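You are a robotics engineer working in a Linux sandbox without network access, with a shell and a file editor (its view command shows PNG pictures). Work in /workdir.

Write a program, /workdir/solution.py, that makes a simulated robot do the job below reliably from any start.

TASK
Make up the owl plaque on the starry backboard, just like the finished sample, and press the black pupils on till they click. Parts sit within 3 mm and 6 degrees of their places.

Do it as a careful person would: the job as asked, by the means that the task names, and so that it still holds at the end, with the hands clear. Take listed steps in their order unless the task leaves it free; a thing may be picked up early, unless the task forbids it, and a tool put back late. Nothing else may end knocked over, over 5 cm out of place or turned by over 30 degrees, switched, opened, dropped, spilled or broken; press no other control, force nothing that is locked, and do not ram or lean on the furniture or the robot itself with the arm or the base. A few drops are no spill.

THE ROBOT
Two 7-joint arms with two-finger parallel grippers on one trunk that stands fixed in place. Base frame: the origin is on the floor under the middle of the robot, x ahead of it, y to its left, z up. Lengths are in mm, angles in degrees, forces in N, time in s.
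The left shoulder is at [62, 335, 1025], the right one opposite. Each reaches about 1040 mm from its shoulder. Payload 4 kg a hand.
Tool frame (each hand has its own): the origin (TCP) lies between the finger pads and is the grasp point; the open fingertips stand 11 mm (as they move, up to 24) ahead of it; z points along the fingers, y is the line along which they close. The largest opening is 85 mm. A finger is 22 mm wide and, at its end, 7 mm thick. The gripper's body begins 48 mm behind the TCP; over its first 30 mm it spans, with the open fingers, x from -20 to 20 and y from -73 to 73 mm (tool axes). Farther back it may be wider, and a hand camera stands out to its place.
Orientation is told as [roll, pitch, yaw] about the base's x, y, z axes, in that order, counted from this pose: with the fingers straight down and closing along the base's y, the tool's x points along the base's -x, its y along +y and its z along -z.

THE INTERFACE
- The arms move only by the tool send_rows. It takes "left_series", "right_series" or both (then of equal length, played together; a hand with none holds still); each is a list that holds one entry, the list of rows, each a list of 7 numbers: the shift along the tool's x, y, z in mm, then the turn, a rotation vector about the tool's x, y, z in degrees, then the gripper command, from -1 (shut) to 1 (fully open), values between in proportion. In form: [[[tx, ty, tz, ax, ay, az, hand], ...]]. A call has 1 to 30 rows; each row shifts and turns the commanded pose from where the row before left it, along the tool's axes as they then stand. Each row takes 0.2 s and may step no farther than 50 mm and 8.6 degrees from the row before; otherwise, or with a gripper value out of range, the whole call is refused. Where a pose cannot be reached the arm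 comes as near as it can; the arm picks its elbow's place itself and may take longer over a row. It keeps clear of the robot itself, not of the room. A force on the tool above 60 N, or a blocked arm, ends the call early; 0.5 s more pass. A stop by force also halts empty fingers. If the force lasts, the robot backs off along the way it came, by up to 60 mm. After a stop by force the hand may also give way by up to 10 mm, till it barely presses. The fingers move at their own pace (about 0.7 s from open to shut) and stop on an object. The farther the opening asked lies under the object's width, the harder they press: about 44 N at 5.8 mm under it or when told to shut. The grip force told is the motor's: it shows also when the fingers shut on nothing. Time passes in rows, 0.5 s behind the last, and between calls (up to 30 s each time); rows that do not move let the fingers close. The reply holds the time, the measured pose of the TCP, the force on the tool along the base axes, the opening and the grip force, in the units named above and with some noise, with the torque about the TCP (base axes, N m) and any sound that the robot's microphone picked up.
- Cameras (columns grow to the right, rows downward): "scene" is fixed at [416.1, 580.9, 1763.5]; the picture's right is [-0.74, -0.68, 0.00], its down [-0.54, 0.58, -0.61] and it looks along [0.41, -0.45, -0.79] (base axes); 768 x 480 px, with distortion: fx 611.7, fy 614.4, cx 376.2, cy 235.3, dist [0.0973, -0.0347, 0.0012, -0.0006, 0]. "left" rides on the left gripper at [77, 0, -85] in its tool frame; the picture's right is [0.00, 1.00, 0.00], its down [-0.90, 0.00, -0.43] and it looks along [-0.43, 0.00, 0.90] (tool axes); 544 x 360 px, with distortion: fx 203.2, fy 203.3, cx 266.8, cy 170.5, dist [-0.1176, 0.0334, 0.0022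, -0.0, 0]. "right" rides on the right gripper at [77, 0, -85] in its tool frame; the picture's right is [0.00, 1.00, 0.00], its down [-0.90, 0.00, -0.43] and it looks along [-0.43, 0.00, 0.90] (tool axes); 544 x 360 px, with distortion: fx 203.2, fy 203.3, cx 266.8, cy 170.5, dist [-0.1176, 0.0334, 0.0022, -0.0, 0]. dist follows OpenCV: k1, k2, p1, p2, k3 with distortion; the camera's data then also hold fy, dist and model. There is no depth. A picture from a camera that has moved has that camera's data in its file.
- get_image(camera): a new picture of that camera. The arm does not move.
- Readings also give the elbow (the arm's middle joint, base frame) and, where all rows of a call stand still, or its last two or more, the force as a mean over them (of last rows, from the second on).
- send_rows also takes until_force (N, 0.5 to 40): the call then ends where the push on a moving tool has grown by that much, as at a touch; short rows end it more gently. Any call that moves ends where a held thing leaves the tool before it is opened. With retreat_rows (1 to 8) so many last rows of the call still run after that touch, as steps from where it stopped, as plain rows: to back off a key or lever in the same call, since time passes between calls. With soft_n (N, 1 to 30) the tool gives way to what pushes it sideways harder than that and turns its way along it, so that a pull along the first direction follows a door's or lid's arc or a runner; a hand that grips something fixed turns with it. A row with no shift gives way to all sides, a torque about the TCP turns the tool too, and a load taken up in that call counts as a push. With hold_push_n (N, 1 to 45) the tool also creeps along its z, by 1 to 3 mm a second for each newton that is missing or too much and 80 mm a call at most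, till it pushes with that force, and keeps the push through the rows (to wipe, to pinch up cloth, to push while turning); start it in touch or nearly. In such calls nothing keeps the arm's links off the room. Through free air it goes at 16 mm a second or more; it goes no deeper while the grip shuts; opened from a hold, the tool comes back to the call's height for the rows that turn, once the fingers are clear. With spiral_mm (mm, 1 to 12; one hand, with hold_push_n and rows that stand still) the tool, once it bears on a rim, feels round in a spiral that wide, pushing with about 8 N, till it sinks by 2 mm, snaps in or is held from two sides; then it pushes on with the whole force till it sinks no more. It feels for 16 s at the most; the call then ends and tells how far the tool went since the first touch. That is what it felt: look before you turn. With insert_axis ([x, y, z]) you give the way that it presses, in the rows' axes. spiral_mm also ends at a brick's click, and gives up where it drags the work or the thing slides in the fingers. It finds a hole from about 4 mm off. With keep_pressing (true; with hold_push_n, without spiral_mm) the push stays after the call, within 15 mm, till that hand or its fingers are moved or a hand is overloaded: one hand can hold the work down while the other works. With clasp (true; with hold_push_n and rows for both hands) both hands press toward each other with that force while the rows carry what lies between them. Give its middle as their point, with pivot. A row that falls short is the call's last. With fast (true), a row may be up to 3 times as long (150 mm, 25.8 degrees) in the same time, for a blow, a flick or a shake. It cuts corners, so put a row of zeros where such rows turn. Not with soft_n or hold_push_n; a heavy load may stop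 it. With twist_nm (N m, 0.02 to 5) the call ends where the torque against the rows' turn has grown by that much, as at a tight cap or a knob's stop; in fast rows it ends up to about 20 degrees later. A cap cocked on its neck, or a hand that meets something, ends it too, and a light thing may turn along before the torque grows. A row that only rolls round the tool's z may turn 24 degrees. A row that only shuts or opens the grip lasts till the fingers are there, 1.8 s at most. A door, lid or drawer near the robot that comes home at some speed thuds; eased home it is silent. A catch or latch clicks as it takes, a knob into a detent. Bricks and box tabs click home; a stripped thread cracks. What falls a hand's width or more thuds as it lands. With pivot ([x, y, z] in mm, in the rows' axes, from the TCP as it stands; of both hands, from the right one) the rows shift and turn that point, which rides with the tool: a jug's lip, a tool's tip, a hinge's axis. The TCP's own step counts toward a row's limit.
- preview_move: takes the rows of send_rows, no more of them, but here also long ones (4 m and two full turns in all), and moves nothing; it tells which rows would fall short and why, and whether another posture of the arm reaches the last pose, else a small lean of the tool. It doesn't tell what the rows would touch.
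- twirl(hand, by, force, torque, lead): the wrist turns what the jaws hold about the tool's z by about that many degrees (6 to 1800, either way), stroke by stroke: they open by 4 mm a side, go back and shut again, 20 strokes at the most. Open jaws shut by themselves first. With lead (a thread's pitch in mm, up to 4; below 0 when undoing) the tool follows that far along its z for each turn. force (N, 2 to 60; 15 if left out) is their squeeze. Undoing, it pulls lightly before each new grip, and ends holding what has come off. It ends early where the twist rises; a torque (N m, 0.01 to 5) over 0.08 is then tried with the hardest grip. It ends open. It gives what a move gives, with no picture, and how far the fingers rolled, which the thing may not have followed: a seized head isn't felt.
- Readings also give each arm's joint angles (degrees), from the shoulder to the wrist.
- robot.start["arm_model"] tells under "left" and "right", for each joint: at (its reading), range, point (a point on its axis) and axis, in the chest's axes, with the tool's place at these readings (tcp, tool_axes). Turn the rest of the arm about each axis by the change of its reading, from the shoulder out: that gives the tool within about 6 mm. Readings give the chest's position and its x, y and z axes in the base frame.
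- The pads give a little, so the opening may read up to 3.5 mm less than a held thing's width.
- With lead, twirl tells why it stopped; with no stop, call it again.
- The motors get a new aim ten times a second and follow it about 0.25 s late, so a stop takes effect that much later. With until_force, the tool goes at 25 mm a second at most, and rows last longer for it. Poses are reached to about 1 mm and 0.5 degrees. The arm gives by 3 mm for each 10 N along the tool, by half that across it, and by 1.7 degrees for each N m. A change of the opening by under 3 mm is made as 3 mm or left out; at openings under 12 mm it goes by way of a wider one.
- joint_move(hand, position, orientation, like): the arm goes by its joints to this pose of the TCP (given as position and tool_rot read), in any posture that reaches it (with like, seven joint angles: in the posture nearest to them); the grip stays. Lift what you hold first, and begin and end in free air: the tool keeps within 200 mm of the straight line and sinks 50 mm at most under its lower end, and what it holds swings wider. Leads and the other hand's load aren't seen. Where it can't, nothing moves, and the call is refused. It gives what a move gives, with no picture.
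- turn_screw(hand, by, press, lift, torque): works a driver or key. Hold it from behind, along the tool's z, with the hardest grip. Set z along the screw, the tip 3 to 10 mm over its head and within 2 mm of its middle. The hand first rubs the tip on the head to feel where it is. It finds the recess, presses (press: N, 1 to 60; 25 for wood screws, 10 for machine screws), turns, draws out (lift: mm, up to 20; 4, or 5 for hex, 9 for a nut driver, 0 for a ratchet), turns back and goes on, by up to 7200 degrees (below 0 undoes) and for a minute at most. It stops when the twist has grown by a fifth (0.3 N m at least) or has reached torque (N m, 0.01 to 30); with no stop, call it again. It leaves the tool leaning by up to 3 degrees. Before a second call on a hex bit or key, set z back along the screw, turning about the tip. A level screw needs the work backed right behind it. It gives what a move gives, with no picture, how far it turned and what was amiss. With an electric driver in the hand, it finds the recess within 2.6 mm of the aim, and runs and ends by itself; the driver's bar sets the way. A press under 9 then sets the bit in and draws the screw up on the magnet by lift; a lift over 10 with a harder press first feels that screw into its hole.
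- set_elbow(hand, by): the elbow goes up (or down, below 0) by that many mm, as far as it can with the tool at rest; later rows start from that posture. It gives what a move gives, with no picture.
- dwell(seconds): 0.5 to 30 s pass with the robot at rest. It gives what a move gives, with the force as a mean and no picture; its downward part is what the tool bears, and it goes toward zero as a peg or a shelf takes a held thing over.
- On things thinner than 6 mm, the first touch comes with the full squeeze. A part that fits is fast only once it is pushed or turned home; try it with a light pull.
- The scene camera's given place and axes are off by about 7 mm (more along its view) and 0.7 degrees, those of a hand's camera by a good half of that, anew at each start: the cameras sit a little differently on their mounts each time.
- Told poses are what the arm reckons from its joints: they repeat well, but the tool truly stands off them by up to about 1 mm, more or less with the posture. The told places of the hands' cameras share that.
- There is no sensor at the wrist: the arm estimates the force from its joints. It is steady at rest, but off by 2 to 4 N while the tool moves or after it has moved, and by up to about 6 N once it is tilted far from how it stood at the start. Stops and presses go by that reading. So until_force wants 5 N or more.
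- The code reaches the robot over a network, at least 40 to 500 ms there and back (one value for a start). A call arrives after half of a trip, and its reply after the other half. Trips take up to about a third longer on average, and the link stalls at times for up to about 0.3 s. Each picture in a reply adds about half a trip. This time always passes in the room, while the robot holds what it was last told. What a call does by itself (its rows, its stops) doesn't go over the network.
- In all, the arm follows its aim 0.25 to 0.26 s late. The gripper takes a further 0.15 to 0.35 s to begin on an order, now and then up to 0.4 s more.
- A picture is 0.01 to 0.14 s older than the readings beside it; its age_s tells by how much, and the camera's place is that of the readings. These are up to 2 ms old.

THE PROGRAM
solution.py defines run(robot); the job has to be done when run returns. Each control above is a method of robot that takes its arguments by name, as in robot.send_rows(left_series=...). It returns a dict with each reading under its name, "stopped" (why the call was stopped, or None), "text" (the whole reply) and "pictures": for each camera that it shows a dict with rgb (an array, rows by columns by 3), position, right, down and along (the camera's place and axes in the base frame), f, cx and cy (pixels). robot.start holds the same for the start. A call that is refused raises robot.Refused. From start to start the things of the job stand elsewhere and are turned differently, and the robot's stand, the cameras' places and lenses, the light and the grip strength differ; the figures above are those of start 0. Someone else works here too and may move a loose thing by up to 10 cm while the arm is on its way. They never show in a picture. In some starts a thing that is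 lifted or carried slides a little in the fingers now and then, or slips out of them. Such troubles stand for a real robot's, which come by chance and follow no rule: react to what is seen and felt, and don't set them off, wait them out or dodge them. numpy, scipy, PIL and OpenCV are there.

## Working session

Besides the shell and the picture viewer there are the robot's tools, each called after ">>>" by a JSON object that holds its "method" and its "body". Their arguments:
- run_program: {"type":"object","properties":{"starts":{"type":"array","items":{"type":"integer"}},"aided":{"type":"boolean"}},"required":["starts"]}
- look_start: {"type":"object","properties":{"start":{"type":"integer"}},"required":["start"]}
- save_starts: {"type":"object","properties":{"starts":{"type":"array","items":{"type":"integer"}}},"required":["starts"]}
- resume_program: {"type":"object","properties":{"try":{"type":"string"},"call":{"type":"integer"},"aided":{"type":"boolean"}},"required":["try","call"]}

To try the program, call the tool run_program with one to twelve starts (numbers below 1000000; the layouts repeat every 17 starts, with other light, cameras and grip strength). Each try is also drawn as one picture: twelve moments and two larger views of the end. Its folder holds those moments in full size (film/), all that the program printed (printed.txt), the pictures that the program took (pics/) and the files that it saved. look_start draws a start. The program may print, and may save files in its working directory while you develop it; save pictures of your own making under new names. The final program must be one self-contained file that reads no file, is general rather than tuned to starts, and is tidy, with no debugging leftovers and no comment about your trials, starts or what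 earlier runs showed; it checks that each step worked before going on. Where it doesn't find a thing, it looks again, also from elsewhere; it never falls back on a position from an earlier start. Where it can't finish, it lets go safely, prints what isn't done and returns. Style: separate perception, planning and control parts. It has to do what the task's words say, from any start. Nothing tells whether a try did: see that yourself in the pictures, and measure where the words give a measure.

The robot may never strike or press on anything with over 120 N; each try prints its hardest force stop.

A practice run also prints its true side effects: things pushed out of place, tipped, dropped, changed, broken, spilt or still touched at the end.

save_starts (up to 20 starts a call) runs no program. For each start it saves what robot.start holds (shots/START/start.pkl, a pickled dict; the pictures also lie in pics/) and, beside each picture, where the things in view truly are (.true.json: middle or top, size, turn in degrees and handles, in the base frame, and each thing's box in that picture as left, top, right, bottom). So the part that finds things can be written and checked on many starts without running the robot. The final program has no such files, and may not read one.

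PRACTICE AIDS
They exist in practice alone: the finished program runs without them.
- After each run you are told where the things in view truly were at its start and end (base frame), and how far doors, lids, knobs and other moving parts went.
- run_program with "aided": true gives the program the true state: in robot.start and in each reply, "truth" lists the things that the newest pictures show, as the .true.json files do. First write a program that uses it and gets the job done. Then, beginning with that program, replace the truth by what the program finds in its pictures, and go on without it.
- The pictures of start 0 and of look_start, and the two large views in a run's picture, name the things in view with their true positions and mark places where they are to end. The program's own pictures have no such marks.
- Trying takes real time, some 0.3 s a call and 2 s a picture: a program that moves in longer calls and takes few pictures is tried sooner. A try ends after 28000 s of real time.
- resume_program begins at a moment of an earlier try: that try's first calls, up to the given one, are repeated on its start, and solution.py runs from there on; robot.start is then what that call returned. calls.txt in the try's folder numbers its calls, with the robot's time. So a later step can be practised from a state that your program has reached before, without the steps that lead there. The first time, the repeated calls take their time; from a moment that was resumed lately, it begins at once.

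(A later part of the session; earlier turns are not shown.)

```bash
cd /workdir && cat src/b_perception.py
```

```text
# ======================================================================================
# Perception: colour masks, finding and fitting parts, the backboard, calibration
# ======================================================================================

ON_TABLE = (20, 20, 0.5, 0.1, 0.1, 20)
ANYHOW = (20, 20, 8, 12, 12, 20)
STEEP = 50.0
SHADING = {"black": (0.1, 2.5), "white": (0.6, 1.6)}


def disc(radius):
    return cv2.getStructuringElement(cv2.MORPH_ELLIPSE, (2 * radius + 1, 2 * radius + 1))


def camera_pose(picture):
    """The camera's pose as the robot tells it."""
    u, _, vt = np.linalg.svd(np.array([picture[axis] for axis in ("right", "down", "along")], float).T)
    pose = np.eye(4)
    pose[:3, :3], pose[:3, 3] = u @ vt, picture["position"]
    return pose


class View:
    """A hand camera's picture, with the tool's pose and opening and the camera's mount on the tool."""

    def __init__(self, picture, tool, mount, opening):
        self.rgb = picture["rgb"]
        self.focal = np.array([picture["f"], picture["fy"]], float)
        self.centre = np.array([picture["cx"], picture["cy"]], float)
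        self.dist = np.array(picture["dist"], float)
        self.size = np.array(self.rgb.shape[1::-1])
        self.tool, self.mount, self.opening = tool, mount, opening

    @property
    def camera(self):
        return self.tool @ self.mount

    def project(self, points):
        """The pixels of points. Those far out of the picture keep only their direction."""
        local = apply(inv(self.camera), points)
        flat = local[..., :2] / np.maximum(local[..., 2:], 1.0)
        beyond = np.maximum(norm(flat, axis=-1, keepdims=True) / 2, 1)
        x, y = np.moveaxis(flat / beyond, -1, 0)
        r2 = x * x + y * y
        k1, k2, p1, p2, k3 = self.dist
        radial = 1 + r2 * (k1 + r2 * (k2 + r2 * k3))
        bent = np.stack([x * radial + 2 * p1 * x * y + p2 * (r2 + 2 * x * x),
                         y * radial + 2 * p2 * x * y + p1 * (r2 + 2 * y * y)], -1)
        return bent * np.minimum(beyond, 10) * self.focal + self.centre

    def on_plane(self, pixels, z):
        """Where the rays through pixels meet a level plane."""
        bent = (np.reshape(pixels, (-1, 1, 2)) - self.centre) / self.focal
        flat = cv2.undistortPointsIter(bent, np.eye(3), self.dist, None, None, (3, 30, 1e-9))[:, 0]
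        rays = at_height(flat, 1) @ self.camera[:3, :3].T
        origin = self.camera[:3, 3]
        return origin + rays * ((z - origin[2]) / np.minimum(rays[:, 2], -1e-3))[:, None]

    def sample(self, image, pixels):
        """Interpolated values at a list or a grid of pixels; zero outside the picture."""
        grid = np.float32(pixels if pixels.ndim == 3 else pixels[None])
        values = cv2.remap(image, grid, None, cv2.INTER_LINEAR)
        return values if pixels.ndim == 3 else values[0]

    def shadow_of(self, solids, pose, margin=0):
        """The pixels that convex solids cover."""
        mask = np.zeros(self.rgb.shape[:2], np.uint8)
        for solid in solids:
            outline = hull(self.project(apply(pose, solid)))
            cv2.fillConvexPoly(mask, np.int32(np.round(outline * 8)), 1, shift=3)
        return cv2.dilate(mask, np.ones((2 * margin + 1, 2 * margin + 1), np.uint8)).astype(np.float32)

    @cached_property
    def unhidden(self):
        """1 where the hand does not hide the scene."""
        solids = hand_solids(self.opening)
        return (1 - self.shadow_of(solids[:2], self.tool, 1)) * (1 - self.shadow_of(solids[2:], self.tool, 4))

    @cached_property
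    def smooth(self):
        return cv2.GaussianBlur(self.rgb.astype(np.float32), (0, 0), 0.6)

    @cached_property
    def masks(self):
        """A mask for each colour. Brown is told from the yellow cloth by the cloth's own hue."""
        hue, saturation, value = cv2.split(cv2.cvtColor(self.smooth / 255, cv2.COLOR_RGB2HSV))
        lit = value > 0.2
        yellow = (hue > 34) & (hue < 66) & (saturation > 0.35) & (value > 0.4)
        chroma = saturation * value
        cloth, cloth_saturation, cloth_value = (
            np.median([hue[yellow], saturation[yellow], value[yellow]], axis=1) if yellow.any() else (48, 0.6, 0.8))
        border = (cloth + 25) / 2

        def hued(low, high, least):
            return ((hue - low) % 360 < high - low) & (saturation > least) & lit

        dark = (value < 0.75 * cloth_value) & (chroma < 0.4 * cloth_saturation * cloth_value)
        masks = {"cloth": hued(border, cloth + 16, 0.6 * cloth_saturation),
                 "brown": hued(10, border, 0.4 * cloth_saturation),
                 "green": hued(cloth + 20, 140, 0.22), "teal": hued(145, 202, 0.2), "blue": hued(203, 245, 0.3),
                 "pink": hued(-45, 12, 0.1) & (value > 0.4),
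                 "white": (saturation < 0.4 * cloth_saturation) & (value > 0.55),
                 "black": dark, "grey": dark & (saturation < 0.3)}
        for colour in ("teal", "black", "grey"):
            masks[colour] = cv2.morphologyEx(np.uint8(masks[colour]), cv2.MORPH_CLOSE, np.ones((5, 5), np.uint8))
        masks["grey"] = cv2.morphologyEx(masks["grey"], cv2.MORPH_OPEN, disc(2))
        return {colour: np.float32(mask) * self.unhidden for colour, mask in masks.items()}

    def behind(self, things):
        """This view, with all that some (kind, pose) cover counted as hidden."""
        view = copy(self)
        for kind, pose in things:
            view.unhidden = view.unhidden * (1 - self.shadow_of(kind.solids, pose, 2))
        return view

    def unexplained(self, things):
        """This view, with the own colour of some (kind, pose), and the shade on them, wiped from the masks."""
        view = copy(self)
        view.masks = dict(self.masks)
        tints = self.smooth / (norm(self.smooth, axis=2, keepdims=True) + 1)
        for kind, pose in things:
            covered = self.shadow_of(kind.solids, pose, 3)
            own = covered * self.masks[kind.colour] > 0
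            if own.any() and kind.colour == "brown":
                own &= norm(tints - np.median(tints[own], axis=0), axis=2) < 0.11
            view.masks[kind.colour] = view.masks[kind.colour] * ~own
            view.masks["black"] = view.masks["black"] * np.maximum(1 - covered, self.masks["grey"])
        return view

    def share_seen(self, kind, pose):
        """The share of a part's top face that the picture would show."""
        return self.sample(self.unhidden, self.project(apply(raised(pose, THICKNESS), kind.footprint))).mean()

    def share_of(self, colour, kind, pose):
        """The share of a part's top face, as far as the picture would show it, that has a colour."""
        pixels = self.project(apply(raised(pose, THICKNESS), kind.footprint))
        return self.sample(self.masks[colour], pixels).sum() / max(self.sample(self.unhidden, pixels).sum(), 1)

    @cached_property
    def stars(self):
        """The middles of small bright dots on blue, to a fraction of a pixel."""
        grey = self.rgb.mean(axis=2)
        glow = np.float32(grey - cv2.medianBlur(np.uint8(grey), 11))
        soft = cv2.GaussianBlur(glow, (0, 0), 0.8)
        peaks = (soft == cv2.dilate(soft, np.ones((5, 5)))) & (soft > 12)
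        peaks[:5] = peaks[-5:] = peaks[:, :5] = peaks[:, -5:] = False
        dy, dx = np.mgrid[-5:6, -5:6]
        core = np.hypot(dx, dy) < 4
        ring = ~core & (np.hypot(dx, dy) < 5.6)
        found = []
        for v, u in zip(*np.nonzero(peaks)):
            window = np.s_[v - 5:v + 6, u - 5:u + 6]
            if self.masks["blue"][window][ring].mean() < 0.95 or self.rgb[v, u, 2] < 0.8 * self.rgb[v, u, 0]:
                continue
            if np.abs(glow[window][ring]).max() < 0.35 * glow[v, u]:
                weight = np.clip(glow[window] - 0.15 * glow[v, u], 0, None) * core
                found.append([u + (weight * dx).sum() / weight.sum(), v + (weight * dy).sum() / weight.sum()])
        return np.reshape(found, (-1, 2))


@dataclass
class Sighting:
    """A part's pose as read from pictures, with a score from 0 to 1 for how well it explains them."""
    pose: np.ndarray
    score: float


def by_score(sighting):
    return sighting.score


def match_outline(view, kind, spot, reach, z):
    """Slides and turns a part's outline over the rectified colour mask; gives the best few turns."""
    cell = np.clip(kind.radius / 22, 0.8, 3.0)
    camera = view.camera[:3, 3]
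    flank = (camera[:2] - spot) * THICKNESS / (camera[2] - z)
    ring_cells = int(np.ceil(5 / cell))
    half = int((kind.radius + norm(flank)) / cell) + ring_cells + 2
    span = half + int(reach / cell)
    line = np.arange(-span, span + 1) * cell
    pixels = view.project(np.stack(np.broadcast_arrays(spot[0] + line[None], spot[1] + line[:, None], z + THICKNESS), -1))
    colour = view.sample(view.masks[kind.colour], pixels)
    around = 0.5 * (view.sample(view.masks["cloth"] - view.unhidden, pixels) - colour) if z == 0 else -colour
    found = []
    for yaw in np.arange(0, kind.period or 1, np.clip(400 / kind.radius, 4, 12)):
        top, whole = np.zeros((2, 2 * half + 1, 2 * half + 1), np.uint8)
        for piece in kind.pieces:
            outline = piece @ frame(yaw=yaw)[:2, :2].T
            cv2.fillConvexPoly(top, np.int32((outline * 0.96 / cell + half) * 16), 1, shift=4)
            cv2.fillConvexPoly(whole, np.int32((hull(outline, outline + flank) / cell + half) * 16), 1, shift=4)
        ring = cv2.dilate(whole, disc(ring_cells)) - whole
        scores = (cv2.matchTemplate(colour, np.float32(top / top.sum()), cv2.TM_CCORR)
                  + cv2.matchTemplate(around, np.float32(ring / ring.sum()), cv2.TM_CCORR))
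        _, score, _, corner = cv2.minMaxLoc(scores)
        found.append(Sighting(frame(*(spot + (np.array(corner) + half - span) * cell), z, yaw), score))
    scores = np.array([sighting.score for sighting in found])
    peaks = (scores >= np.roll(scores, 1)) & (scores >= np.roll(scores, -1)) & (scores > scores.max() - 0.12)
    return [found[i] for i in np.argsort(-scores) if peaks[i]][:4]


def blob_matches(view, kind, z, near=None):
    """For each blob of a part's colour, or each near a pose, rough sightings of the part lying level at height z."""
    count, _, stats, middles = cv2.connectedComponentsWithStats(np.uint8(view.masks[kind.colour]))
    area = cv2.contourArea(np.float32(hull(*kind.pieces)))
    for label in range(1, count):
        spot, right, below = view.on_plane(middles[label] + np.array([[0, 0], [1, 0], [0, 1]]), z + THICKNESS)
        pixel_area = abs(np.cross(right - spot, below - spot)[2])
        blob_area = stats[label, cv2.CC_STAT_AREA] * pixel_area
        if pixel_area < 9 and 0.35 * area < blob_area < 20 * area and (near is None or gap(frame(*spot), near) < 180):
            reach = 0.4 * kind.radius + 3 + np.sqrt(max(blob_area - 1.8 * area, 0))
            yield [rough for rough in match_outline(view, kind, spot[:2], reach, z) if rough.score > 0.45]


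def detect(view, kind):
    """Sightings of a kind of part lying flat on the cloth, the best first."""
    found = []
    for matches in filter(None, blob_matches(view, kind, 0)):
        fits = [fit([view], kind, rough.pose, reaches=(4, 2.5, 1.5)) for rough in matches]
        tries = [Sighting(fine.pose, rough.score * fine.score) for rough, fine in zip(matches, fits)]
        found.append(max(tries, key=by_score))
    return sorted(found, key=by_score, reverse=True)


def locate(views, kind, near, relief):
    """Sightings, from views of several sides, of a part in any posture, on or against the things of a relief.

    The likeliest comes first. Where outlines are much alike, lying at rest and a pupil's hole speak for one.
    """
    ranked = []
    for (posture, shape), view, z in product(kind.postures, views, (1, 12, 24)):
        for rough in (rough for matches in blob_matches(view, shape, z, near) for rough in matches):
            alone = fit([view], kind, rough.pose @ posture, ANYHOW, rough.pose)
            free = fit(views, kind, alone.pose, ANYHOW, alone.pose @ inv(posture), (9, 7, 5, 4, 2.5, 1.5))
            base = free.pose @ inv(posture)
            base = levelled(base, np.percentile(relief.at(apply(base, shape.footprint)), 75))
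            at_rest = fit(views, kind, base @ posture, axes=base)
            best = at_rest if at_rest.score > free.score - 0.08 else free
            merit = best.score - lean_of(best.pose @ inv(posture)) / 200
            if kind is PUPIL and lean_of(best.pose) > 135:
                merit += 0.15 if shows_hole(views, best.pose) else -1
            ranked.append((merit, best))
    return [sighting for merit, sighting in sorted(ranked, key=lambda entry: -entry[0]) if merit > 0]


def shows_hole(views, pose):
    """Whether the flat back of a pupil at this pose is darker in the middle, as its hole makes it."""
    def brightness(view, radius):
        ring = apply(pose, at_height(oval(0, 0, radius, count=16), 0))
        return view.sample(view.smooth, view.project(ring)).mean(axis=1) + 1

    return np.median([brightness(view, 1.2).mean() / np.percentile(brightness(view, 5.8), 25) for view in views]) < 0.85


def silhouette(view, kind, pose):
    """Points of a part that are evenly spread round its convex outline in a picture, and the outward normals there."""
    pixels = view.project(apply(pose, kind.skin))
    order = cv2.convexHull(np.float32(pixels), returnPoints=False)[:, 0]
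    closed = np.r_[order, order[0]]
    chords = np.diff(pixels[closed], axis=0)
    run = np.r_[0, np.cumsum(norm(chords, axis=1))]
    stations = (np.arange(48) + 0.5) * run[-1] / 48
    points = np.stack([np.interp(stations, run, values) for values in kind.skin[closed].T], 1)
    chords = chords[np.searchsorted(run, stations) - 1]
    return points, np.c_[chords[:, 1], -chords[:, 0]] / norm(chords, axis=1)[:, None]


def expected_edges(view, kind, pose):
    """A part's edge points; in the picture, their outward normals and the width of the flank beyond
    them; and how far each can be trusted. A rounded or steeply leaning part shows by its outline alone."""
    if kind.body is not None or lean_of(pose) > STEEP:
        points, across = silhouette(view, kind, pose)
        return points, across, np.zeros(len(points)), np.ones(len(points))
    points, normals, on_hole = kind.edges
    pixels = view.project(apply(pose, points))
    along = view.project(apply(pose, points + 0.1 * np.cross([0, 0, 1], normals))) - pixels
    across = np.c_[-along[:, 1], along[:, 0]] / norm(along, axis=1)[:, None]
    flank = ((view.project(apply(pose, points * [1, 1, 0])) - pixels) * across).sum(axis=1)
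    trust = np.where(on_hole, 2.0, np.where((flank > 0.3) & (flank < 2.5), 0.15, 1.0))
    return points, across, np.where(on_hole, 0, flank), trust


def find_edges(view, kind, pose, pixels, normals, reach):
    """For each edge point: how far along its normal the face's colour ends (NaN if nowhere)."""
    face = view.project(apply(pose @ frame(z=THICKNESS), kind.footprint))
    face = face[view.sample(view.masks[kind.colour] * view.unhidden, face) > 0.9]
    if len(face) < 5:
        return np.full(len(pixels), np.nan)
    face_colour = np.median(view.sample(view.smooth, face), axis=0)
    offsets = np.arange(-reach - 2.5, reach + 1.6, 0.5)
    profile = view.sample(view.smooth, pixels[:, None] + offsets[None, :, None] * normals[:, None])
    slope = norm(profile[:, 2:] - profile[:, :-2], axis=2)[:, 3:]
    before, here, after = slope[:, :-2], slope[:, 1:-1], slope[:, 2:]
    at = offsets[5:-2]
    inside = profile[:, 1:len(at) + 1]
    shading = SHADING.get(kind.colour, (0.6, 1.7) if lean_of(pose) > STEEP else (0.85, 1.15))
    shade = np.clip((inside @ face_colour) / (face_colour @ face_colour), *shading)
    likeness = np.exp(-(norm(inside - shade[..., None] * face_colour, axis=2) / 35) ** 2)
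    merit = np.where((here >= before) & (here > after) & (here > 6), np.sqrt(np.minimum(here, 40)), 0)
    merit *= likeness * np.exp(-0.5 * (at / reach) ** 2)
    rows, best = np.arange(len(pixels)), merit.argmax(axis=1)
    before, here, after = before[rows, best], here[rows, best], after[rows, best]
    found = at[best] + 0.25 * (before - after) / np.minimum(before - 2 * here + after, -1e-6)
    return np.where(merit[rows, best] > 0.5, found, np.nan)


def match_stars(view, pose, tolerance):
    """The pattern's stars that have a dot in the picture, and those dots."""
    if not len(view.stars):
        return STARS[:0], view.stars
    distances = norm(view.project(apply(pose, STARS))[:, None] - view.stars[None], axis=2)
    paired = distances.min(axis=0) < tolerance
    return STARS[distances.argmin(axis=0)[paired]], view.stars[paired]


def pixel_motion(view, poses, points):
    """Points' pixels at the first pose, and how they move toward each of the other poses."""
    pixels, *moved = (view.project(apply(pose, points)) for pose in poses)
    return pixels, np.stack(moved, -1) - pixels[..., None]


def edge_terms(view, kind, poses, reach):
    """For each edge point in view: its error in pixels (NaN if it is not found), its trust and its slopes."""
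    points, normals, flank, trust = expected_edges(view, kind, poses[0])
    pixels, motion = pixel_motion(view, poses, points)
    offsets = find_edges(view, kind, poses[0], pixels, normals, reach)
    offsets = np.where((flank > 1.5) & (offsets > flank / 2), offsets - flank, offsets)
    seen = np.minimum(*(view.sample(view.unhidden, pixels + out * normals) for out in (-2, 1))) > 0.99
    return np.c_[offsets, trust, np.einsum("ij,ijk->ik", normals, motion)][seen]


def star_terms(view, poses, reach):
    """For each coordinate of the stars in view: its error in pixels and its slopes."""
    stars, dots = match_stars(view, poses[0], reach + 0.5)
    pixels, motion = pixel_motion(view, poses, stars)
    return np.c_[(dots - pixels).ravel(), motion.reshape(-1, 6)]


def fit(views, kind, start, spread=ON_TABLE, axes=None, reaches=(6, 4, 2.5, 1.5)):
    """Refines a pose by the part's edges (and the backboard's stars), sought within ever fewer pixels.

    spread tells how far the pose may differ from start, along and about the given axes.
    A seventh unknown is how far blur shifts all edges outward.
    """
    axes = start if axes is None else axes
    stiffness = 1 / np.r_[spread, 0.25] ** 2
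    state, score, nudge = np.zeros(7), 0.0, 0.01

    def posed(step):
        return axes @ twist(step) @ inv(axes) @ start

    for reach in reaches:
        poses = [posed(state), *(posed(state + nudge * unit) for unit in np.eye(7)[:6])]
        seen = np.vstack([edge_terms(view, kind, poses, reach) for view in views])
        edges = seen[np.isfinite(seen[:, 0])]
        if len(edges) < 8:
            return Sighting(posed(state), 0.0)
        errors, trust = edges[:, 0] - state[6], edges[:, 1]
        jacobian = np.c_[edges[:, 2:] / nudge, np.ones(len(edges))]
        weights = trust * min(1, 30 * len(views) / trust.sum()) / 0.35 ** 2
        if kind is BOARD:
            stars = np.vstack([star_terms(view, poses, reach) for view in views])
            errors = np.r_[errors, stars[:, 0]]
            jacobian = np.vstack([jacobian, np.c_[stars[:, 1:] / nudge, np.zeros(len(stars))]])
            weights = np.r_[weights / 2, np.full(len(stars), 1 / 0.15 ** 2)]
        step = np.zeros(7)
        for scale in np.array([1, 0.5, 0.3, 0.25]) * reach:
            robust = weights / (1 + ((errors - jacobian @ step) / scale) ** 2)
            step = np.linalg.solve(jacobian.T @ (robust[:, None] * jacobian) + np.diag(stiffness),
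                                   jacobian.T @ (robust * errors) - stiffness * state)
        state = state + step
        agrees = np.abs(errors - jacobian @ step)[:len(edges)] < 0.8
        score = trust[agrees].sum() / seen[:, 1].sum()
    return Sighting(posed(state), score)


def recognise_board(view):
    """The backboard's pose from its pattern of stars alone, or None."""
    if len(view.stars) < 6:
        return None
    dots = view.on_plane(view.stars, THICKNESS) @ [1, 1j, 0]
    stars = STARS @ [1, 1j, 0]
    nearness = np.zeros((480, 480), np.float32)
    nearness[np.int32(np.round(2 * stars.imag + 240)), np.int32(np.round(2 * stars.real + 240))] = 1
    nearness = np.exp(-(cv2.distanceTransform(np.uint8(nearness == 0), cv2.DIST_L2, 5) / 3) ** 2)
    first, second = np.nonzero(~np.eye(len(stars), dtype=bool))
    best_votes, best = 0, None
    for i in range(min(len(dots), 20)):
        j = np.argsort(np.abs(dots - dots[i]))[2 * len(dots) // 3]
        turns = (stars[second] - stars[first]) / (dots[j] - dots[i])
        fitting = np.abs(np.abs(turns) - 1) < 0.12
        mapped = stars[first[fitting], None] + turns[fitting, None] * (dots - dots[i])
        rows, columns = (np.int32(np.clip(2 * part + 240.5, 0, 479)) for part in (mapped.imag, mapped.real))
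        votes = nearness[rows, columns].sum(axis=1)
        if len(votes) and votes.max() > best_votes:
            best_votes, best = votes.max(), mapped[votes.argmax()]
    if best_votes < max(5, 0.4 * len(dots)):
        return None
    distances = np.abs(best[:, None] - stars[None])
    paired = distances.min(axis=1) < 2
    points, pixels = STARS[distances.argmin(axis=1)[paired]], view.stars[paired]
    turn, shift = np.polyfit(points @ [1, 1j, 0], dots[paired], 1)
    solved = least_squares(lambda p: (view.project(apply(frame(*p), points)) - pixels).ravel(),
                           [shift.real, shift.imag, 0, np.degrees(np.angle(turn))], loss="soft_l1")
    return frame(*solved.x)


def calibrate(views, boards):
    """A camera's true mount, the backboard's pose and the misfit in pixels, from views of the stars."""
    mount = views[0].mount
    pairs = [match_stars(view, board, 2.5) for view, board in zip(views, boards)]

    def errors(p):
        board = frame(p[6], p[7], 0, p[8])
        for view in views:
            view.mount = mount @ twist(p[:6])
        misses = [(view.project(apply(board, stars)) - dots).ravel() for view, (stars, dots) in zip(views, pairs)]
        return np.concatenate([*misses, p[:3] / 10, p[3:6] / 0.15])

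    solved = least_squares(errors, [0] * 6 + [*boards[0][:2, 3], yaw_of(boards[0])], loss="soft_l1")
    misfit = np.sqrt(np.mean(errors(solved.x) ** 2))
    return views[0].mount, frame(*solved.x[6:8], 0, solved.x[8]), misfit


class Raster:
    """Values on a grid over the table."""
    ORIGIN, EXTENT = np.array([250.0, -760.0]), np.array([840.0, 1520.0])

    def __init__(self, cell, values=None):
        self.cell = cell
        self.values = np.zeros(np.int32(self.EXTENT / cell)[::-1], np.float32) if values is None else np.float32(values)

    def centres(self):
        rows, columns = np.indices(self.values.shape)
        return self.ORIGIN + np.stack([columns, rows], -1) * self.cell

    def at(self, points):
        index = np.clip(np.int32((points[..., :2] - self.ORIGIN) / self.cell + 0.5), 0, np.array(self.values.shape[::-1]) - 1)
        return self.values[index[..., 1], index[..., 0]]

    def paint(self, outline, value):
        cv2.fillConvexPoly(self.values, np.int32((outline[:, :2] - self.ORIGIN) / self.cell * 16), float(value), shift=4)

    def grown(self, margin):
        return Raster(self.cell, cv2.dilate(self.values, disc(round(margin / self.cell))))


def map_clutter(views, known):
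    """Maps where the cloth is bare, and how high the other things on it may stand at the most.

    Space is free where some view sees the cloth, or a known (kind, pose), through it. What is left
    counts as filled if it is in view and grows out of a covered patch of the table.
    """
    grid = Raster(8.0)
    centres = grid.centres()
    clear = [np.maximum.reduce([view.masks["cloth"], *[view.shadow_of(kind.solids, pose, 4) * view.unhidden
                                                       for kind, pose in known]]) for view in views]
    clear = [cv2.medianBlur(mask, 3) for mask in clear]

    def witnesses(masks, z):
        points = np.dstack([centres, np.full(centres.shape[:2], z)])
        return sum(view.sample(mask, view.project(points)) > 0.9 for view, mask in zip(views, masks))

    _, labels, stats, _ = cv2.connectedComponentsWithStats(np.uint8(witnesses(clear, 0) > 0), connectivity=4)
    bare = labels == 1 + np.argmax(stats[1:, cv2.CC_STAT_AREA])
    grid.paint(hull(centres[bare]), 1)
    filled = covered = (cv2.erode(grid.values, disc(3)) > 0) & ~bare
    overhang = cv2.dilate(np.uint8(covered), disc(2)) > 0
    heights = np.where(covered, 10.0, 0.0)
    for z in np.arange(10.0, 210, 10):
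        filled = (cv2.dilate(np.uint8(filled), disc(1)) > 0) & overhang & (witnesses(clear, z) == 0)
        heights[filled & (witnesses([view.unhidden for view in views], z) > 0)] = z + 10
    return Raster(grid.cell, bare), Raster(grid.cell, heights)


def agreed_sightings(views, kind):
    """Sightings of a kind, scored by how well all views of the same spot agree; the best first."""
    seen = [detect(view, kind) for view in views]
    scored = []
    for candidate in sorted((s for some in seen for s in some), key=by_score, reverse=True):
        if any(gap(candidate.pose, other.pose) < 20 for other in scored):
            continue
        votes = []
        for view, some in zip(views, seen):
            if view.share_seen(kind, candidate.pose) > 0.9:
                weight = norm(view.camera[:3, 3] - candidate.pose[:3, 3]) ** -6
                votes.append((max([s.score for s in some if gap(s.pose, candidate.pose) < 20], default=0), weight))
        if votes:
            scores, weights = np.transpose(votes)
            scored.append(Sighting(levelled(candidate.pose, 0), np.average(scores, weights=weights)))
    return sorted(scored, key=by_score, reverse=True)
```

```bash
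cd /workdir && cat src/c_planning.py
```

```text
# ======================================================================================
# Planning: what lies where, what the arms reach, which grip to take and which way to go
# ======================================================================================

WORK_RADIUS = 1000.0
TIP_CLEARANCE = 1.3
OPEN_EXTRA = (16.0, 10.0, 5.0)
RELEASE_EXTRA = 6.0
LEAST_ENGAGEMENT = 6.0
LOOK_HEIGHT = 55.0
TILT_COSTS = {0: 0.0, 8: 0.3, 16: 1.1, 24: 2.6, 30: 4.0, -8: 0.8, -16: 2.5}
REGRIP_COST = 3.0
RELEASE_LEANS = [*product((0, -16, 16, 33, 50, 66), (0,)), *product((0, 25), (-45, -22, 22, 45))]
AIM_ERROR = 0.8
CATCH_RADIUS = 1.0
PUSH_OPENINGS = {WING: 13, BODY: 20, HEART: 16, BEAK: 11, EYE: 16}


@dataclass(eq=False)
class Part:
    """A loose part."""
    kind: Kind
    pose: np.ndarray

    @property
    def askew(self):
        """Whether it lies otherwise than flat and upright on the cloth."""
        return self.pose[2, 3] > 2.5 or lean_of(self.pose) > 6


class Scene:
    """What is known of the table: the loose parts, the places whose parts are on their pegs, the parts
    that have left the pose they were last seen in, and the tool poses of grips that have failed."""

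    def __init__(self):
        self.board = None
        self.loose = []
        self.seated = []
        self.lost = []
        self.botched = []
        self.bare = Raster(8.0)
        self.clutter = Raster(8.0)

    def goal(self, place):
        return self.board @ place.pose

    def plaque(self):
        """Each seated part as (kind, pose)."""
        return [(place.kind, self.goal(place)) for place in self.seated]

    def things(self, without=None):
        """Each known thing as (kind, pose)."""
        board = [] if self.board is None else [(BOARD, self.board)]
        return board + self.plaque() + [(part.kind, part.pose) for part in self.loose if part is not without]

    def relief(self, margin, without=None):
        """The height of the known things, widened by a margin."""
        solids = [apply(pose, solid) for kind, pose in self.things(without)
                  for solid in kind.solids + [at_height(*peg) for peg in kind.pegs]]
        raster = Raster(1.0)
        for corners in sorted(solids, key=lambda corners: corners[:, 2].max()):
            raster.paint(hull(corners[:, :2]), corners[:, 2].max())
        return raster.grown(margin)

    def on_table(self, pose):
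        cloth = hull(self.bare.centres()[self.bare.values > 0])
        return norm(pose[:2, 3]) < WORK_RADIUS and depth_in(cloth, [pose[:2, 3]])[0] > 0

    def is_free(self, pose):
        return self.on_table(pose) and self.relief(2).at(pose[:3, 3]) == 0

    def bears(self, kind, pose, relief):
        """Whether a part can rest at a pose: on the table, on low things, neither sunk in them nor afloat."""
        points = apply(pose, np.vstack([kind.skin, kind.footprint]))
        known, clutter = relief.at(points), self.clutter.at(points)
        sunk = np.percentile(points[:, 2] - known, 20) < -3
        afloat = (points[:, 2] - np.maximum(known, clutter)).min() > 5
        return not (sunk or afloat) and np.median(clutter) <= 30 and self.on_table(pose)

    def lose(self, part):
        self.loose.remove(part)
        self.lost.append(part)

    def unseat(self, place):
        self.seated.remove(place)
        self.lost.append(Part(place.kind, self.goal(place)))

    def sits_at(self, place, pose):
        """Whether a part at this pose is on the pegs of a place, though maybe not all the way down."""
        offset = inv(self.goal(place)) @ pose
        turned = abs(wrap(yaw_of(offset), place.kind.period)) if place.kind.period else 0
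        return (norm(offset[:2, 3]) < 2.5 and turned < 5 and -4 < offset[2, 3] < place.peg_length - 1.5
                and lean_of(offset) < 9)

    def add(self, kind, pose):
        """Enters a part that was missing, as seated if it has come to lie on its pegs."""
        for place in self.open_places():
            if place.kind is kind and self.sits_at(place, pose):
                self.seated.append(place)
                return
        part = Part(kind, pose)
        self.loose.append(part if part.askew else Part(kind, levelled(pose, 0)))

    def open_places(self):
        """The empty places that can be filled now."""
        names = {place.name for place in self.seated}
        return [place for place in PLACES if place not in self.seated and names.issuperset(place.needs)]

    def free_spots(self, radius, without=None):
        """Points with bare cloth all round them."""
        centres = self.bare.centres()
        free = (self.bare.values > 0) & (self.relief(4, without).at(centres) == 0)
        room = cv2.distanceTransform(np.uint8(free), cv2.DIST_L2, 5) * self.bare.cell
        return centres[::3, ::3][room[::3, ::3] > radius]

    def parts(self, kind):
        return [part for part in self.loose if part.kind is kind]

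    def missing(self, kind):
        """How many parts of a kind are neither seated nor known to lie somewhere."""
        return sum(place.kind is kind and place not in self.seated for place in PLACES) - len(self.parts(kind))


class Reach:
    """What one arm reaches in comfort, judged by where its wrist comes to lie."""
    UPPER_ARM, FOREARM, HAND = 420.7, 314.4, 309.5

    def __init__(self, shoulder):
        self.shoulder = shoulder

    def to_wrist(self, tool):
        return tool[:3, 3] - self.HAND * tool[:3, 2] - self.shoulder

    def bearing(self, position):
        return np.degrees(np.arctan2(position[1] - self.shoulder[1], position[0] - self.shoulder[0]))

    def winding(self, tool):
        """How far the hand is turned from having its camera on the far side."""
        return wrap(heading_and_tilt(tool)[0] - self.bearing(tool[:3, 3]))

    def strain(self, tool):
        """A cost for an awkward pose; infinite for one out of reach."""
        wrist = self.to_wrist(tool)
        length, winding = norm(wrist), abs(self.winding(tool))
        if not 300 < length < 718 or winding > 140:
            return np.inf
        droop = np.arccos((length ** 2 + self.FOREARM ** 2 - self.UPPER_ARM ** 2) / (2 * length * self.FOREARM))
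        pitch = np.arcsin(wrist[2] / length) - droop
        forearm = np.r_[wrist[:2] / norm(wrist[:2]) * np.cos(pitch), np.sin(pitch)]
        bend = np.degrees(np.arccos(forearm @ tool[:3, 2]))
        if not 26 < bend < 110:
            return np.inf
        return ((max(length - 660, 0) / 55) ** 2 + (max(400 - length, 0) / 80) ** 2
                + (max(42 - bend, 0) / 12) ** 2 + (winding / 140) ** 4)

    def headroom(self, tool):
        """How far the tool can rise straight up."""
        wrist = self.to_wrist(tool)
        return max(np.sqrt(max(729 ** 2 - wrist[:2] @ wrist[:2], 0)) - wrist[2], 0)

    def working_strain(self, tool):
        """The strain of a pose that the hand also has to rise from."""
        return self.strain(tool) if self.headroom(tool) > LOOK_HEIGHT else np.inf


def cloud(xs, ys, zs, spacing):
    lines = [np.linspace(low, high, 2 + int((high - low) / spacing)) for low, high in (xs, ys)]
    return np.stack(np.meshgrid(*lines, zs), -1).reshape(-1, 3)


HAND_BODY = np.vstack([cloud((-20, 20), (-73, 73), (-48,), 10), cloud((-45, 45), (-75, 75), (-78,), 14),
                       cloud((45, 100), (-35, 35), (-66, -100), 12), cloud((-48, 48), (-48, 48), (-130, -190), 16)])
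WRIST = cloud((-70, 70), (-70, 70), np.arange(-380, -200, 20), 14)


@lru_cache(maxsize=512)
def hand_cloud(opening, closing_to=None):
    """Points on the underside of the hand; with closing_to, also on the pads' way there."""
    half, tip = opening / 2, fingertip(opening)
    inner = half if closing_to is None else closing_to / 2
    across = (-PAD_HALF_WIDTH, PAD_HALF_WIDTH)
    finger = np.vstack([cloud(across, (inner, half + PAD_THICKNESS), (fingertip(2 * inner), tip - 6), 3),
                        cloud(across, (half, half + 13), (tip - 16, tip - 28), 4),
                        cloud((-18, 18), (half, half + 30), (tip - 42,), 6)])
    return np.vstack([finger, finger * [1, -1, 1], HAND_BODY])


def intrusion(raster, tool, points):
    """How deep points of the tool dip into a height map; negative if they stay over it."""
    world = apply(tool, points)
    return (raster.at(world) - world[:, 2]).max()


@dataclass(eq=False)
class Hold:
    """One way for one arm to hold a part: the tool's pose in the part's frame."""
    side: str
    width: float
    tool: np.ndarray
    cost: float


def holds_for(grips, sides):
    """Each grip, either way round, at each tilt. A tilted pad grips near its lower corner."""
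    for side, grip, turn, tilt in product(sides, grips, (90, -90), TILT_COSTS):
        tool = tool_pose((0, 0, 0), grip.angle + turn, tilt)
        low_side = -1 if tilt >= 0 else 1
        inset = min(PAD_HALF_WIDTH, 1.7 / np.tan(np.radians(abs(tilt) + 1e-3)))
        middle = frame(grip.x, grip.y, grip.height + TIP_CLEARANCE, grip.angle + turn)
        corner = apply(tool, (low_side * PAD_HALF_WIDTH, 0, fingertip(grip.width - 1)))
        tool[:3, 3] = apply(middle, (low_side * inset, 0, 0)) - corner
        yield Hold(side, grip.width, tool, grip.cost + TILT_COSTS[tilt])


def bite(tips, skin):
    """How pads that end at a pose would close on a part's skin: the tool's pose, the width, and a cost
    that grows where they meet it aslant, not opposite each other, off its middle or only with their rims."""
    points = apply(inv(tips), skin)
    inset = np.minimum(PAD_HALF_WIDTH - np.abs(points[:, 0]), -points[:, 2])
    touched, well_in = points[inset > 0], points[inset > 2.5]
    if len(well_in) < 4 or not 6 < np.ptp(touched[:, 1]) < 77:
        return tips, 0.0, np.inf
    low, high = touched[:, 1].min(), touched[:, 1].max()
    slant = max(well_in[:, 1].min() - low, high - well_in[:, 1].max()) / 2.5
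    near, far = (touched[np.abs(touched[:, 1] - end) < 0.8][:, ::2] for end in (low, high))
    skew = norm(np.max([near.min(axis=0) - far.max(axis=0), far.min(axis=0) - near.max(axis=0), (0, 0)], axis=0))
    depth = min(-near[:, 1].min(), -far[:, 1].min())
    cost = 25 * slant ** 2 + 3 * slant + 15 * skew / (high - low) + abs(points[:, 0].mean()) / 12 + 0.6 * max(7 - depth, 0)
    tool = tips @ frame(0, (low + high) / 2, -fingertip(high - low - 1))
    return tool, high - low, cost if slant < 0.7 and skew < 0.4 * (high - low) else np.inf


@lru_cache
def leaning(tilt, roll):
    """The tool at the origin, leaning forward by tilt and sideways by roll."""
    return tool_pose((0, 0, 0), 0, tilt) @ twist([0, 0, 0, roll, 0, 0])


def flattest_release(kind, hold):
    """The lean of the tool that leaves a held part nearest to level, and a cost for what is left."""
    upness = np.array([leaning(*lean)[2, :3] for lean in RELEASE_LEANS]) @ hold.tool[2, :3]
    left = np.degrees(np.arccos(np.clip(upness if kind is PUPIL else np.abs(upness), -1, 1)))
    costs = left / 12 + np.abs(RELEASE_LEANS).sum(axis=1) / 50
    return leaning(*RELEASE_LEANS[costs.argmin()]), costs.min()


def alike_poses(kind, pose):
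    """The poses in which a part looks the same."""
    return [pose @ frame(yaw=yaw) for yaw in np.arange(0, 360, kind.period or 15)]


def next_aim(misses):
    """The offset from a seat that is likeliest to catch the pegs, once the part has missed them at others."""
    spots = np.array(list(product(np.linspace(-2.4, 2.4, 25), repeat=2)))
    chance = np.exp(-0.5 * (norm(spots, axis=1) / AIM_ERROR) ** 2)
    for miss in misses:
        chance *= 1 - 0.9 * np.exp(-(norm(spots - miss, axis=1) / CATCH_RADIUS) ** 4)
    catches = norm(spots[:, None] - spots[None], axis=2) < 0.7 * CATCH_RADIUS
    return spots[np.argmax(catches @ chance)]


@dataclass
class Seat:
    """The pose that a held part is to end in, and how far over it the fingers have to let go."""
    place: Place
    pose: np.ndarray
    release: float


@dataclass
class Transfer:
    """A planned pick. A part that needs a second grip has a pose to stop over in; a rescue only lays it flat."""
    part: Part
    hold: Hold
    opening: float
    cost: float
    stopover: np.ndarray = None
    rescue: bool = False


def by_cost(transfer):
    return transfer.cost


class Planner:
    """Chooses grips and ways for the scene as it is known now, leaving out the part in question."""

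    def __init__(self, scene, reaches, part=None):
        self.scene, self.reaches, self.part = scene, reaches, part

    @cached_property
    def close_relief(self):
        return self.scene.relief(1, self.part)

    @cached_property
    def wide_relief(self):
        return self.scene.relief(4, self.part)

    @cached_property
    def clutter(self):
        return self.scene.clutter.grown(8)

    def clutter_cost(self, tool, points):
        depth = intrusion(self.clutter, tool, points)
        return 0.0 if depth < 0 else 2 + min(depth, 100) / 25

    def pick_cost(self, hold, pose):
        """The cost of taking a part that lies at pose, and the opening to do it with."""
        tool = pose @ hold.tool
        strain = self.reaches[hold.side].working_strain(tool)
        if strain < np.inf:
            strain += sum(1.5 for tried in self.scene.botched
                          if gap(tool, tried) < 8 and abs(tool[:3, 1] @ tried[:3, 1]) > 0.93)
            reliefs = self.wide_relief, self.close_relief, self.close_relief
            for squeeze, (extra, relief) in enumerate(zip(OPEN_EXTRA, reliefs)):
                opening = min(hold.width + extra, FULL_OPENING)
                points = hand_cloud(opening, hold.width)
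                if intrusion(relief, tool, points) < 0:
                    return strain + 1.5 * squeeze ** 2 + self.clutter_cost(tool, points), opening
        return np.inf, FULL_OPENING

    def release_height(self, hold, pose):
        """How far over pose the part has to be let go, for the fingers to miss its neighbours."""
        points = hand_cloud(min(hold.width + RELEASE_EXTRA, FULL_OPENING), hold.width)
        depth = intrusion(self.close_relief, pose @ hold.tool, points)
        return depth + TIP_CLEARANCE if depth > 0.3 else 0.0

    def seat_cost(self, hold, place, pose):
        tool = pose @ hold.tool
        strain = self.reaches[hold.side].working_strain(tool)
        if strain == np.inf:
            return np.inf
        height = self.release_height(hold, pose)
        if height > 0 and place.peg_length - height < LEAST_ENGAGEMENT:
            return np.inf
        return strain + height / 4 + self.clutter_cost(tool, HAND_BODY)

    def best_seat(self, hold, place):
        """The cost of seating a part held this way, and which of its alike poses to aim for."""
        options = [(self.seat_cost(hold, place, pose), pose) for pose in alike_poses(place.kind, self.scene.goal(place))]
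        return min(options, key=lambda option: option[0])

    def transfer(self, place, favoured):
        """The cheapest way to bring the part to a place, or None. favoured(hold) prices a change of plan."""
        if self.part.askew:
            return self.rescue(favoured)
        kind = self.part.kind
        seats, known, picks = {}, {}, []
        for hold in holds_for(kind.grips, self.reaches):
            key = hold if kind.period else (hold.side, hold.cost)
            if key not in known:
                known[key] = self.best_seat(hold, place)[0]
            seats[hold] = known[key]
            cost, opening = self.pick_cost(hold, self.part.pose)
            picks.append(Transfer(self.part, hold, opening, cost + hold.cost + favoured(hold)))
        best = min((replace(pick, cost=pick.cost + seats[pick.hold]) for pick in picks), key=by_cost)
        firsts = {pick.hold: pick for pick in sorted(picks, key=by_cost)[:6]}
        seconds = sorted(seats, key=lambda hold: seats[hold] + hold.cost)[:6]
        seconds = {hold: seats[hold] + hold.cost + REGRIP_COST for hold in seconds}
        if min(map(by_cost, picks)) + min(seconds.values()) < best.cost:
            cost, hold, stopover = self.stopover({hold: pick.cost for hold, pick in firsts.items()}, seconds)
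            if cost < best.cost:
                best = replace(firsts[hold], cost=cost, stopover=stopover)
        return best if best.cost < np.inf else self.rescue(favoured)

    def pinches(self):
        """Holds all over the part, upright or square to it, each as deep as the things round it allow."""
        pose = self.part.pose
        skin = apply(pose, self.part.kind.skin)
        bases = [np.eye(4), pose] if 6 < lean_of(pose) < STEEP else [np.eye(4)]
        for base, heading, tilt in product(bases, np.arange(0, 180, 7.5), (0, -16, 16)):
            axes = base @ tool_pose((0, 0, 0), heading, tilt)
            x, _, z = apply(inv(axes), skin).T
            for middle, extra in product(np.linspace(x.min(), x.max(), 11)[1:-1], OPEN_EXTRA[1:]):
                tips = axes @ frame(middle, 0, z[np.abs(x - middle) < PAD_HALF_WIDTH].max())
                tool, width, _ = bite(tips, skin)
                if width:
                    depth = intrusion(self.close_relief, tool, hand_cloud(round(width + extra), round(width)))
                    tool, width, cost = bite(raised(tips, max(depth + TIP_CLEARANCE, 0)), skin)
                    for side, turn in product(self.reaches, (0, 180)) if cost < np.inf else ():
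                        yield Hold(side, width, inv(pose) @ tool @ frame(yaw=turn), cost + abs(tilt) / 30)

    def rescue(self, favoured):
        """The cheapest way to take a part that lies awkwardly and lay it flatter on the cloth, or None."""
        priced = [(hold.cost + flattest_release(self.part.kind, hold)[1], hold) for hold in self.pinches()]
        best = None
        for price, hold in sorted(priced, key=lambda entry: entry[0]):
            if best is not None and price > best.cost:
                break
            cost, opening = self.pick_cost(hold, self.part.pose)
            cost += price + favoured(hold)
            if cost < (np.inf if best is None else best.cost):
                best = Transfer(self.part, hold, opening, cost, rescue=True)
        return best

    def landing(self, hold):
        """The tool's poses, upright and leaning, to let a rescued part go in, just over a free spot; or None."""
        kind, reach = self.part.kind, self.reaches[hold.side]
        skin = apply(inv(hold.tool), kind.skin)
        points = np.vstack([hand_cloud(hold.width + RELEASE_EXTRA), skin])
        stances = [frame(*-apply(lean, skin).mean(axis=0)[:2], TIP_CLEARANCE - apply(lean, points)[:, 2].min()) @ lean
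                   for lean in (leaning(0, 0), flattest_release(kind, hold)[0])]
        options = []
        for spot, winding in product(self.scene.free_spots(kind.radius + 35, self.part), range(-120, 121, 30)):
            tools = [frame(*spot, 0, reach.bearing(spot) + winding) @ stance for stance in stances]
            far_out = max(spot[0] - 550, 0) + gap(tools[0], self.part.pose)
            options.append((sum(map(reach.working_strain, tools)) + far_out / 200, tools))
        for cost, tools in sorted(options, key=lambda option: option[0]):
            if cost < np.inf and all(intrusion(raster, tool, np.vstack([points, WRIST])) < 0
                                     for tool in tools for raster in (self.wide_relief, self.clutter)):
                return tools
        return None

    def push(self, place):
        """The easiest way to set the fingertips on a seated part, on both sides of its pegs."""
        kind = place.kind
        grip = Grip(0, 0, 90 if kind is BEAK else 0, PUSH_OPENINGS.get(kind, 0), height=kind.height)
        pose = self.scene.goal(place)

        def cost(hold):
            tool, points = pose @ hold.tool, hand_cloud(hold.width)
            blocked = max(intrusion(self.close_relief, tool, points), 0)
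            return hold.cost + self.reaches[hold.side].working_strain(tool) + blocked + self.clutter_cost(tool, points)

        return min(holds_for([grip], self.reaches), key=cost)

    def stopover(self, firsts, seconds):
        """A free pose on the table where one of the first holds can hand the part to one of the second."""
        kind = self.part.kind
        spots = self.scene.free_spots(kind.radius + 22, self.part)
        detours = norm(spots - self.part.pose[:2, 3], axis=1) + norm(spots - self.scene.board[:2, 3], axis=1)
        shortest = np.argsort(detours + np.maximum(spots[:, 0] - 550, 0))[:120:3]
        options = []
        for index, yaw in product(shortest, range(0, 360, 30)):
            pose = frame(*spots[index], 0, yaw)
            costs = [{h: cost + self.reaches[h.side].working_strain(pose @ h.tool) for h, cost in holds.items()}
                     for holds in (firsts, seconds)]
            first, second = (min(cost, key=cost.get) for cost in costs)
            options.append((detours[index] / 1000, costs[0][first] + costs[1][second], first, second, pose))
        best = (np.inf, None, None)
        for detour, _, first, second, pose in sorted(options, key=lambda option: option[0] + option[1])[:40]:
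            cost = detour + firsts[first] + seconds[second] + sum(self.pick_cost(h, pose)[0] for h in (first, second))
            if cost < best[0]:
                best = (cost, first, pose)
        return best

    def route(self, side, start, goal, turn, points):
        """The two upper corners of the lowest clear way from start to goal, for a tool made of points."""
        allowed = max(-5, *(intrusion(self.clutter, end, points) + 5 for end in (start, goal)))
        obstacles = Raster(1.0, np.maximum(self.wide_relief.values, THICKNESS))
        lowest = min(start[2, 3], goal[2, 3])
        ways = []
        for floor in np.arange(lowest, max(lowest + 1, 270), 4):
            corners = [raised(end, np.clip(floor - end[2, 3], 0, self.reaches[side].headroom(end)))
                       for end in (start, goal)]
            worst = max(max(intrusion(obstacles, tool, points) + 7,
                            (intrusion(self.clutter, tool, points) - allowed) / 10)
                        for tool in between(*corners, turn, 6, 3))
            if worst <= 0:
                return corners
            ways.append((worst, corners))
        return min(ways, key=lambda way: way[0])[1]

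    def viewpoint(self, side, target, winding, height):
        """A pose from which the hand's camera sees a target, drawn toward the shoulder till it is in reach."""
        reach = self.reaches[side]
        bearing = reach.bearing(target)
        for back, tilt in product(range(0, 400, 15), (0, 12, 24) if abs(winding) < 50 else (0,)):
            under = apply(frame(*target[:2], 0, bearing), (-back, 0, 0))
            tool = tool_pose(under + [0, 0, height], bearing + winding, tilt)
            tool[:2, 3] -= tool[:2, 0] * 45 + tool[:2, 2] * height
            while intrusion(self.clutter, tool, hand_cloud(FULL_OPENING)) > -15:
                tool = raised(tool, 20)
            if reach.strain(tool) < 1.5:
                return tool
        return None


def between(start, goal, turn, shift_step, turn_step):
    """Poses from start to goal, the heading changing by turn, in steps no longer than those given."""
    rest = untwist(inv(frame(yaw=turn) @ start) @ goal)[3:]
    count = int(max(norm(goal[:3, 3] - start[:3, 3]) / shift_step, (abs(turn) + norm(rest)) / turn_step)) + 1
    poses = []
    for share in np.linspace(0, 1, count + 1):
        pose = frame(yaw=share * turn) @ start @ twist([0, 0, 0, *(share * rest)])
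        pose[:3, 3] = (1 - share) * start[:3, 3] + share * goal[:3, 3]
        poses.append(pose)
    return poses
```

```bash
cd /workdir && cat src/d_control.py
```

```text
# ======================================================================================
# Control: one arm with its gripper and camera
# ======================================================================================

USUAL_TABLE_HEIGHT = 760.0
TOUCH_FORCE = 6.0
GIVE = 1.2  # mm for each N, with the arm stretched out


class Setback(Exception):
    """A step did not work; it may be tried again."""


@dataclass
class Load:
    """A part in the fingers: the planned hold, the part's pose in the tool's frame and the opening."""
    part: Part
    hold: Hold
    pose: np.ndarray
    width: float
    slipped: bool = False

    @property
    def actual_hold(self):
        return Hold(self.hold.side, self.width, inv(self.pose), 0)


class Arm:
    """Moves one arm. Its poses count z from the table's top, whose height it finds by touch."""

    def __init__(self, robot, side):
        self.robot, self.side = robot, side
        self.outward = 1 if side == "left" else -1
        self.reply = robot.start
        self.table_height = USUAL_TABLE_HEIGHT
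        self.command = 1.0
        self.load = None
        self.heard_click = False
        self.fell_short = False
        self.easy_posture = None
        self.told_mount = inv(self.told_pose) @ camera_pose(robot.start["pictures"][side])
        self.mount = self.told_mount
        self.shoulder = np.add(robot.start["chest position"], robot.start["arm_model"][side]["point"][1])

    def read(self, name):
        return self.reply[f"{self.side}_{name}"]

    @property
    def told_pose(self):
        pose = np.eye(4)
        pose[:3, :3] = Rotation.from_euler("xyz", self.read("tool_rot"), degrees=True).as_matrix() * [-1, 1, -1]
        pose[:3, 3] = self.read("position")
        return pose

    @property
    def pose(self):
        return raised(self.told_pose, -self.table_height)

    @property
    def opening(self):
        return self.read("grip_width")

    @property
    def holding(self):
        return self.load is not None and not self.load.slipped and self.opening > self.load.width / 2

    @property
    def tangled(self):
        """Whether the arm has got into a posture that keeps it from its goals, such as a flipped wrist."""
        return self.easy_posture is not None and (self.fell_short or self.read("joint angles")[5] < 0)

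    @property
    def load_pose(self):
        return self.pose @ self.load.pose

    @property
    def reach(self):
        return Reach(self.shoulder - [0, 0, self.table_height])

    def turn_to(self, goal):
        """The change of heading to a goal that keeps the last joint off its stops."""
        by_joint = -self.outward * self.read("joint angles")[6]
        winding = by_joint + wrap(self.reach.winding(self.pose) - by_joint)
        bearing_change = self.reach.bearing(goal[:3, 3]) - self.reach.bearing(self.pose[:3, 3])
        return self.reach.winding(goal) - winding + bearing_change

    def order(self, control, **arguments):
        try:
            self.reply = control(**arguments)
        except self.robot.Refused as refusal:
            raise Setback(f"the {self.side} arm refused a move: {refusal}") from refusal

    def follow(self, poses, **options):
        """Goes through poses, the first being where the tool is. Tells whether something stopped it."""
        rows = [[*map(float, untwist(inv(a) @ b)), self.command] for a, b in zip(poses, poses[1:])]
        for first in range(0, len(rows), 30):
            self.order(self.robot.send_rows, **{f"{self.side}_series": [rows[first:first + 30]]}, **options)
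            self.heard_click |= any(word in str(self.reply.get("heard")) for word in ("snap", "click"))
            if self.load and (not self.holding or "left the tool" in str(self.reply["stopped"])):
                self.load.slipped = True
                raise Setback(f"the {self.load.part.kind.name} slipped out of the fingers")
            if self.reply["stopped"]:
                return True
        return False

    def move(self, *goals, step=40.0):
        """Goes through free air, in straight lines from goal to goal."""
        poses = [self.pose]
        for goal in goals:
            turn = self.turn_to(goal) - (self.turn_to(poses[-1]) if len(poses) > 1 else 0)
            poses += between(poses[-1], goal, turn, step, 8)[1:] + [goal]
        if self.follow(poses):
            raise Setback(f"the {self.side} arm was stopped: {self.reply['stopped']}")
        if norm(self.pose[:3, 3] - goals[-1][:3, 3]) > 12:
            self.fell_short = True
            raise Setback(f"the {self.side} arm fell short of its goal")

    def note_posture(self):
        """Keeps the first posture noted, to go back to when tangled."""
        if self.easy_posture is None:
            self.easy_posture = {"position": self.read("position"), "orientation": self.read("tool_rot"),
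                                 "like": self.read("joint angles")}

    def untangle(self):
        """Rises well clear of the table, and goes back to the noted posture by the joints."""
        self.fell_short = False
        for _ in range(4):
            self.follow(between(self.pose, raised(self.pose, np.clip(300 - self.pose[2, 3], 0, 100)), 0, 20, 8))
        self.order(self.robot.joint_move, hand=self.side, **self.easy_posture)

    def settle(self, goal, tolerance=0.3):
        """Nudges the tool till its fingertips stand over a goal, against the friction of the joints."""
        for attempt in range(8):
            miss = apply(goal, (0, 0, 20)) - apply(self.pose, (0, 0, 20))
            twisted = abs(wrap(heading_and_tilt(goal)[0] - heading_and_tilt(self.pose)[0]))
            if max(norm(miss[:2]), abs(miss[2]) / 3, twisted / 1.5) < tolerance + 0.05 * attempt:
                return
            self.move(goal, step=15)

    def lower(self, depth, force=TOUCH_FORCE, step=2.5):
        """Goes straight down by depth at the most, and leaves no push behind. Tells whether it touched."""
        goal = raised(self.pose, -depth)
        if self.follow(between(self.pose, goal, 0, step, 8), until_force=force):
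            return True
        held_back = self.pose[2, 3] - goal[2, 3]
        if held_back > 2:
            self.follow([self.pose, raised(self.pose, held_back)])
        return held_back > 2

    def press(self, way, force):
        """Goes down a way and on against the arm's give, till it pushes with a force."""
        self.lower(max(way, 0) + 2 + GIVE * force, force, step=2)

    def rise(self, height, step=20.0):
        self.move(raised(self.pose, min(height, self.reach.headroom(self.pose))), step=step)

    def aim_grip(self, opening):
        """Sets the opening that the fingers go to during the next rows."""
        self.command = float(np.clip(2 * opening / FULL_OPENING - 1, -1, 1))

    def grip(self, opening):
        self.aim_grip(opening)
        self.follow([self.pose, self.pose])

    def shoot(self):
        return self.robot.get_image(camera=self.side)["pictures"][self.side], self.opening

    def view(self, shot):
        picture, opening = shot
        return View(picture, raised(camera_pose(picture) @ inv(self.told_mount), -self.table_height), self.mount, opening)

    def look(self):
        return self.view(self.shoot())
```

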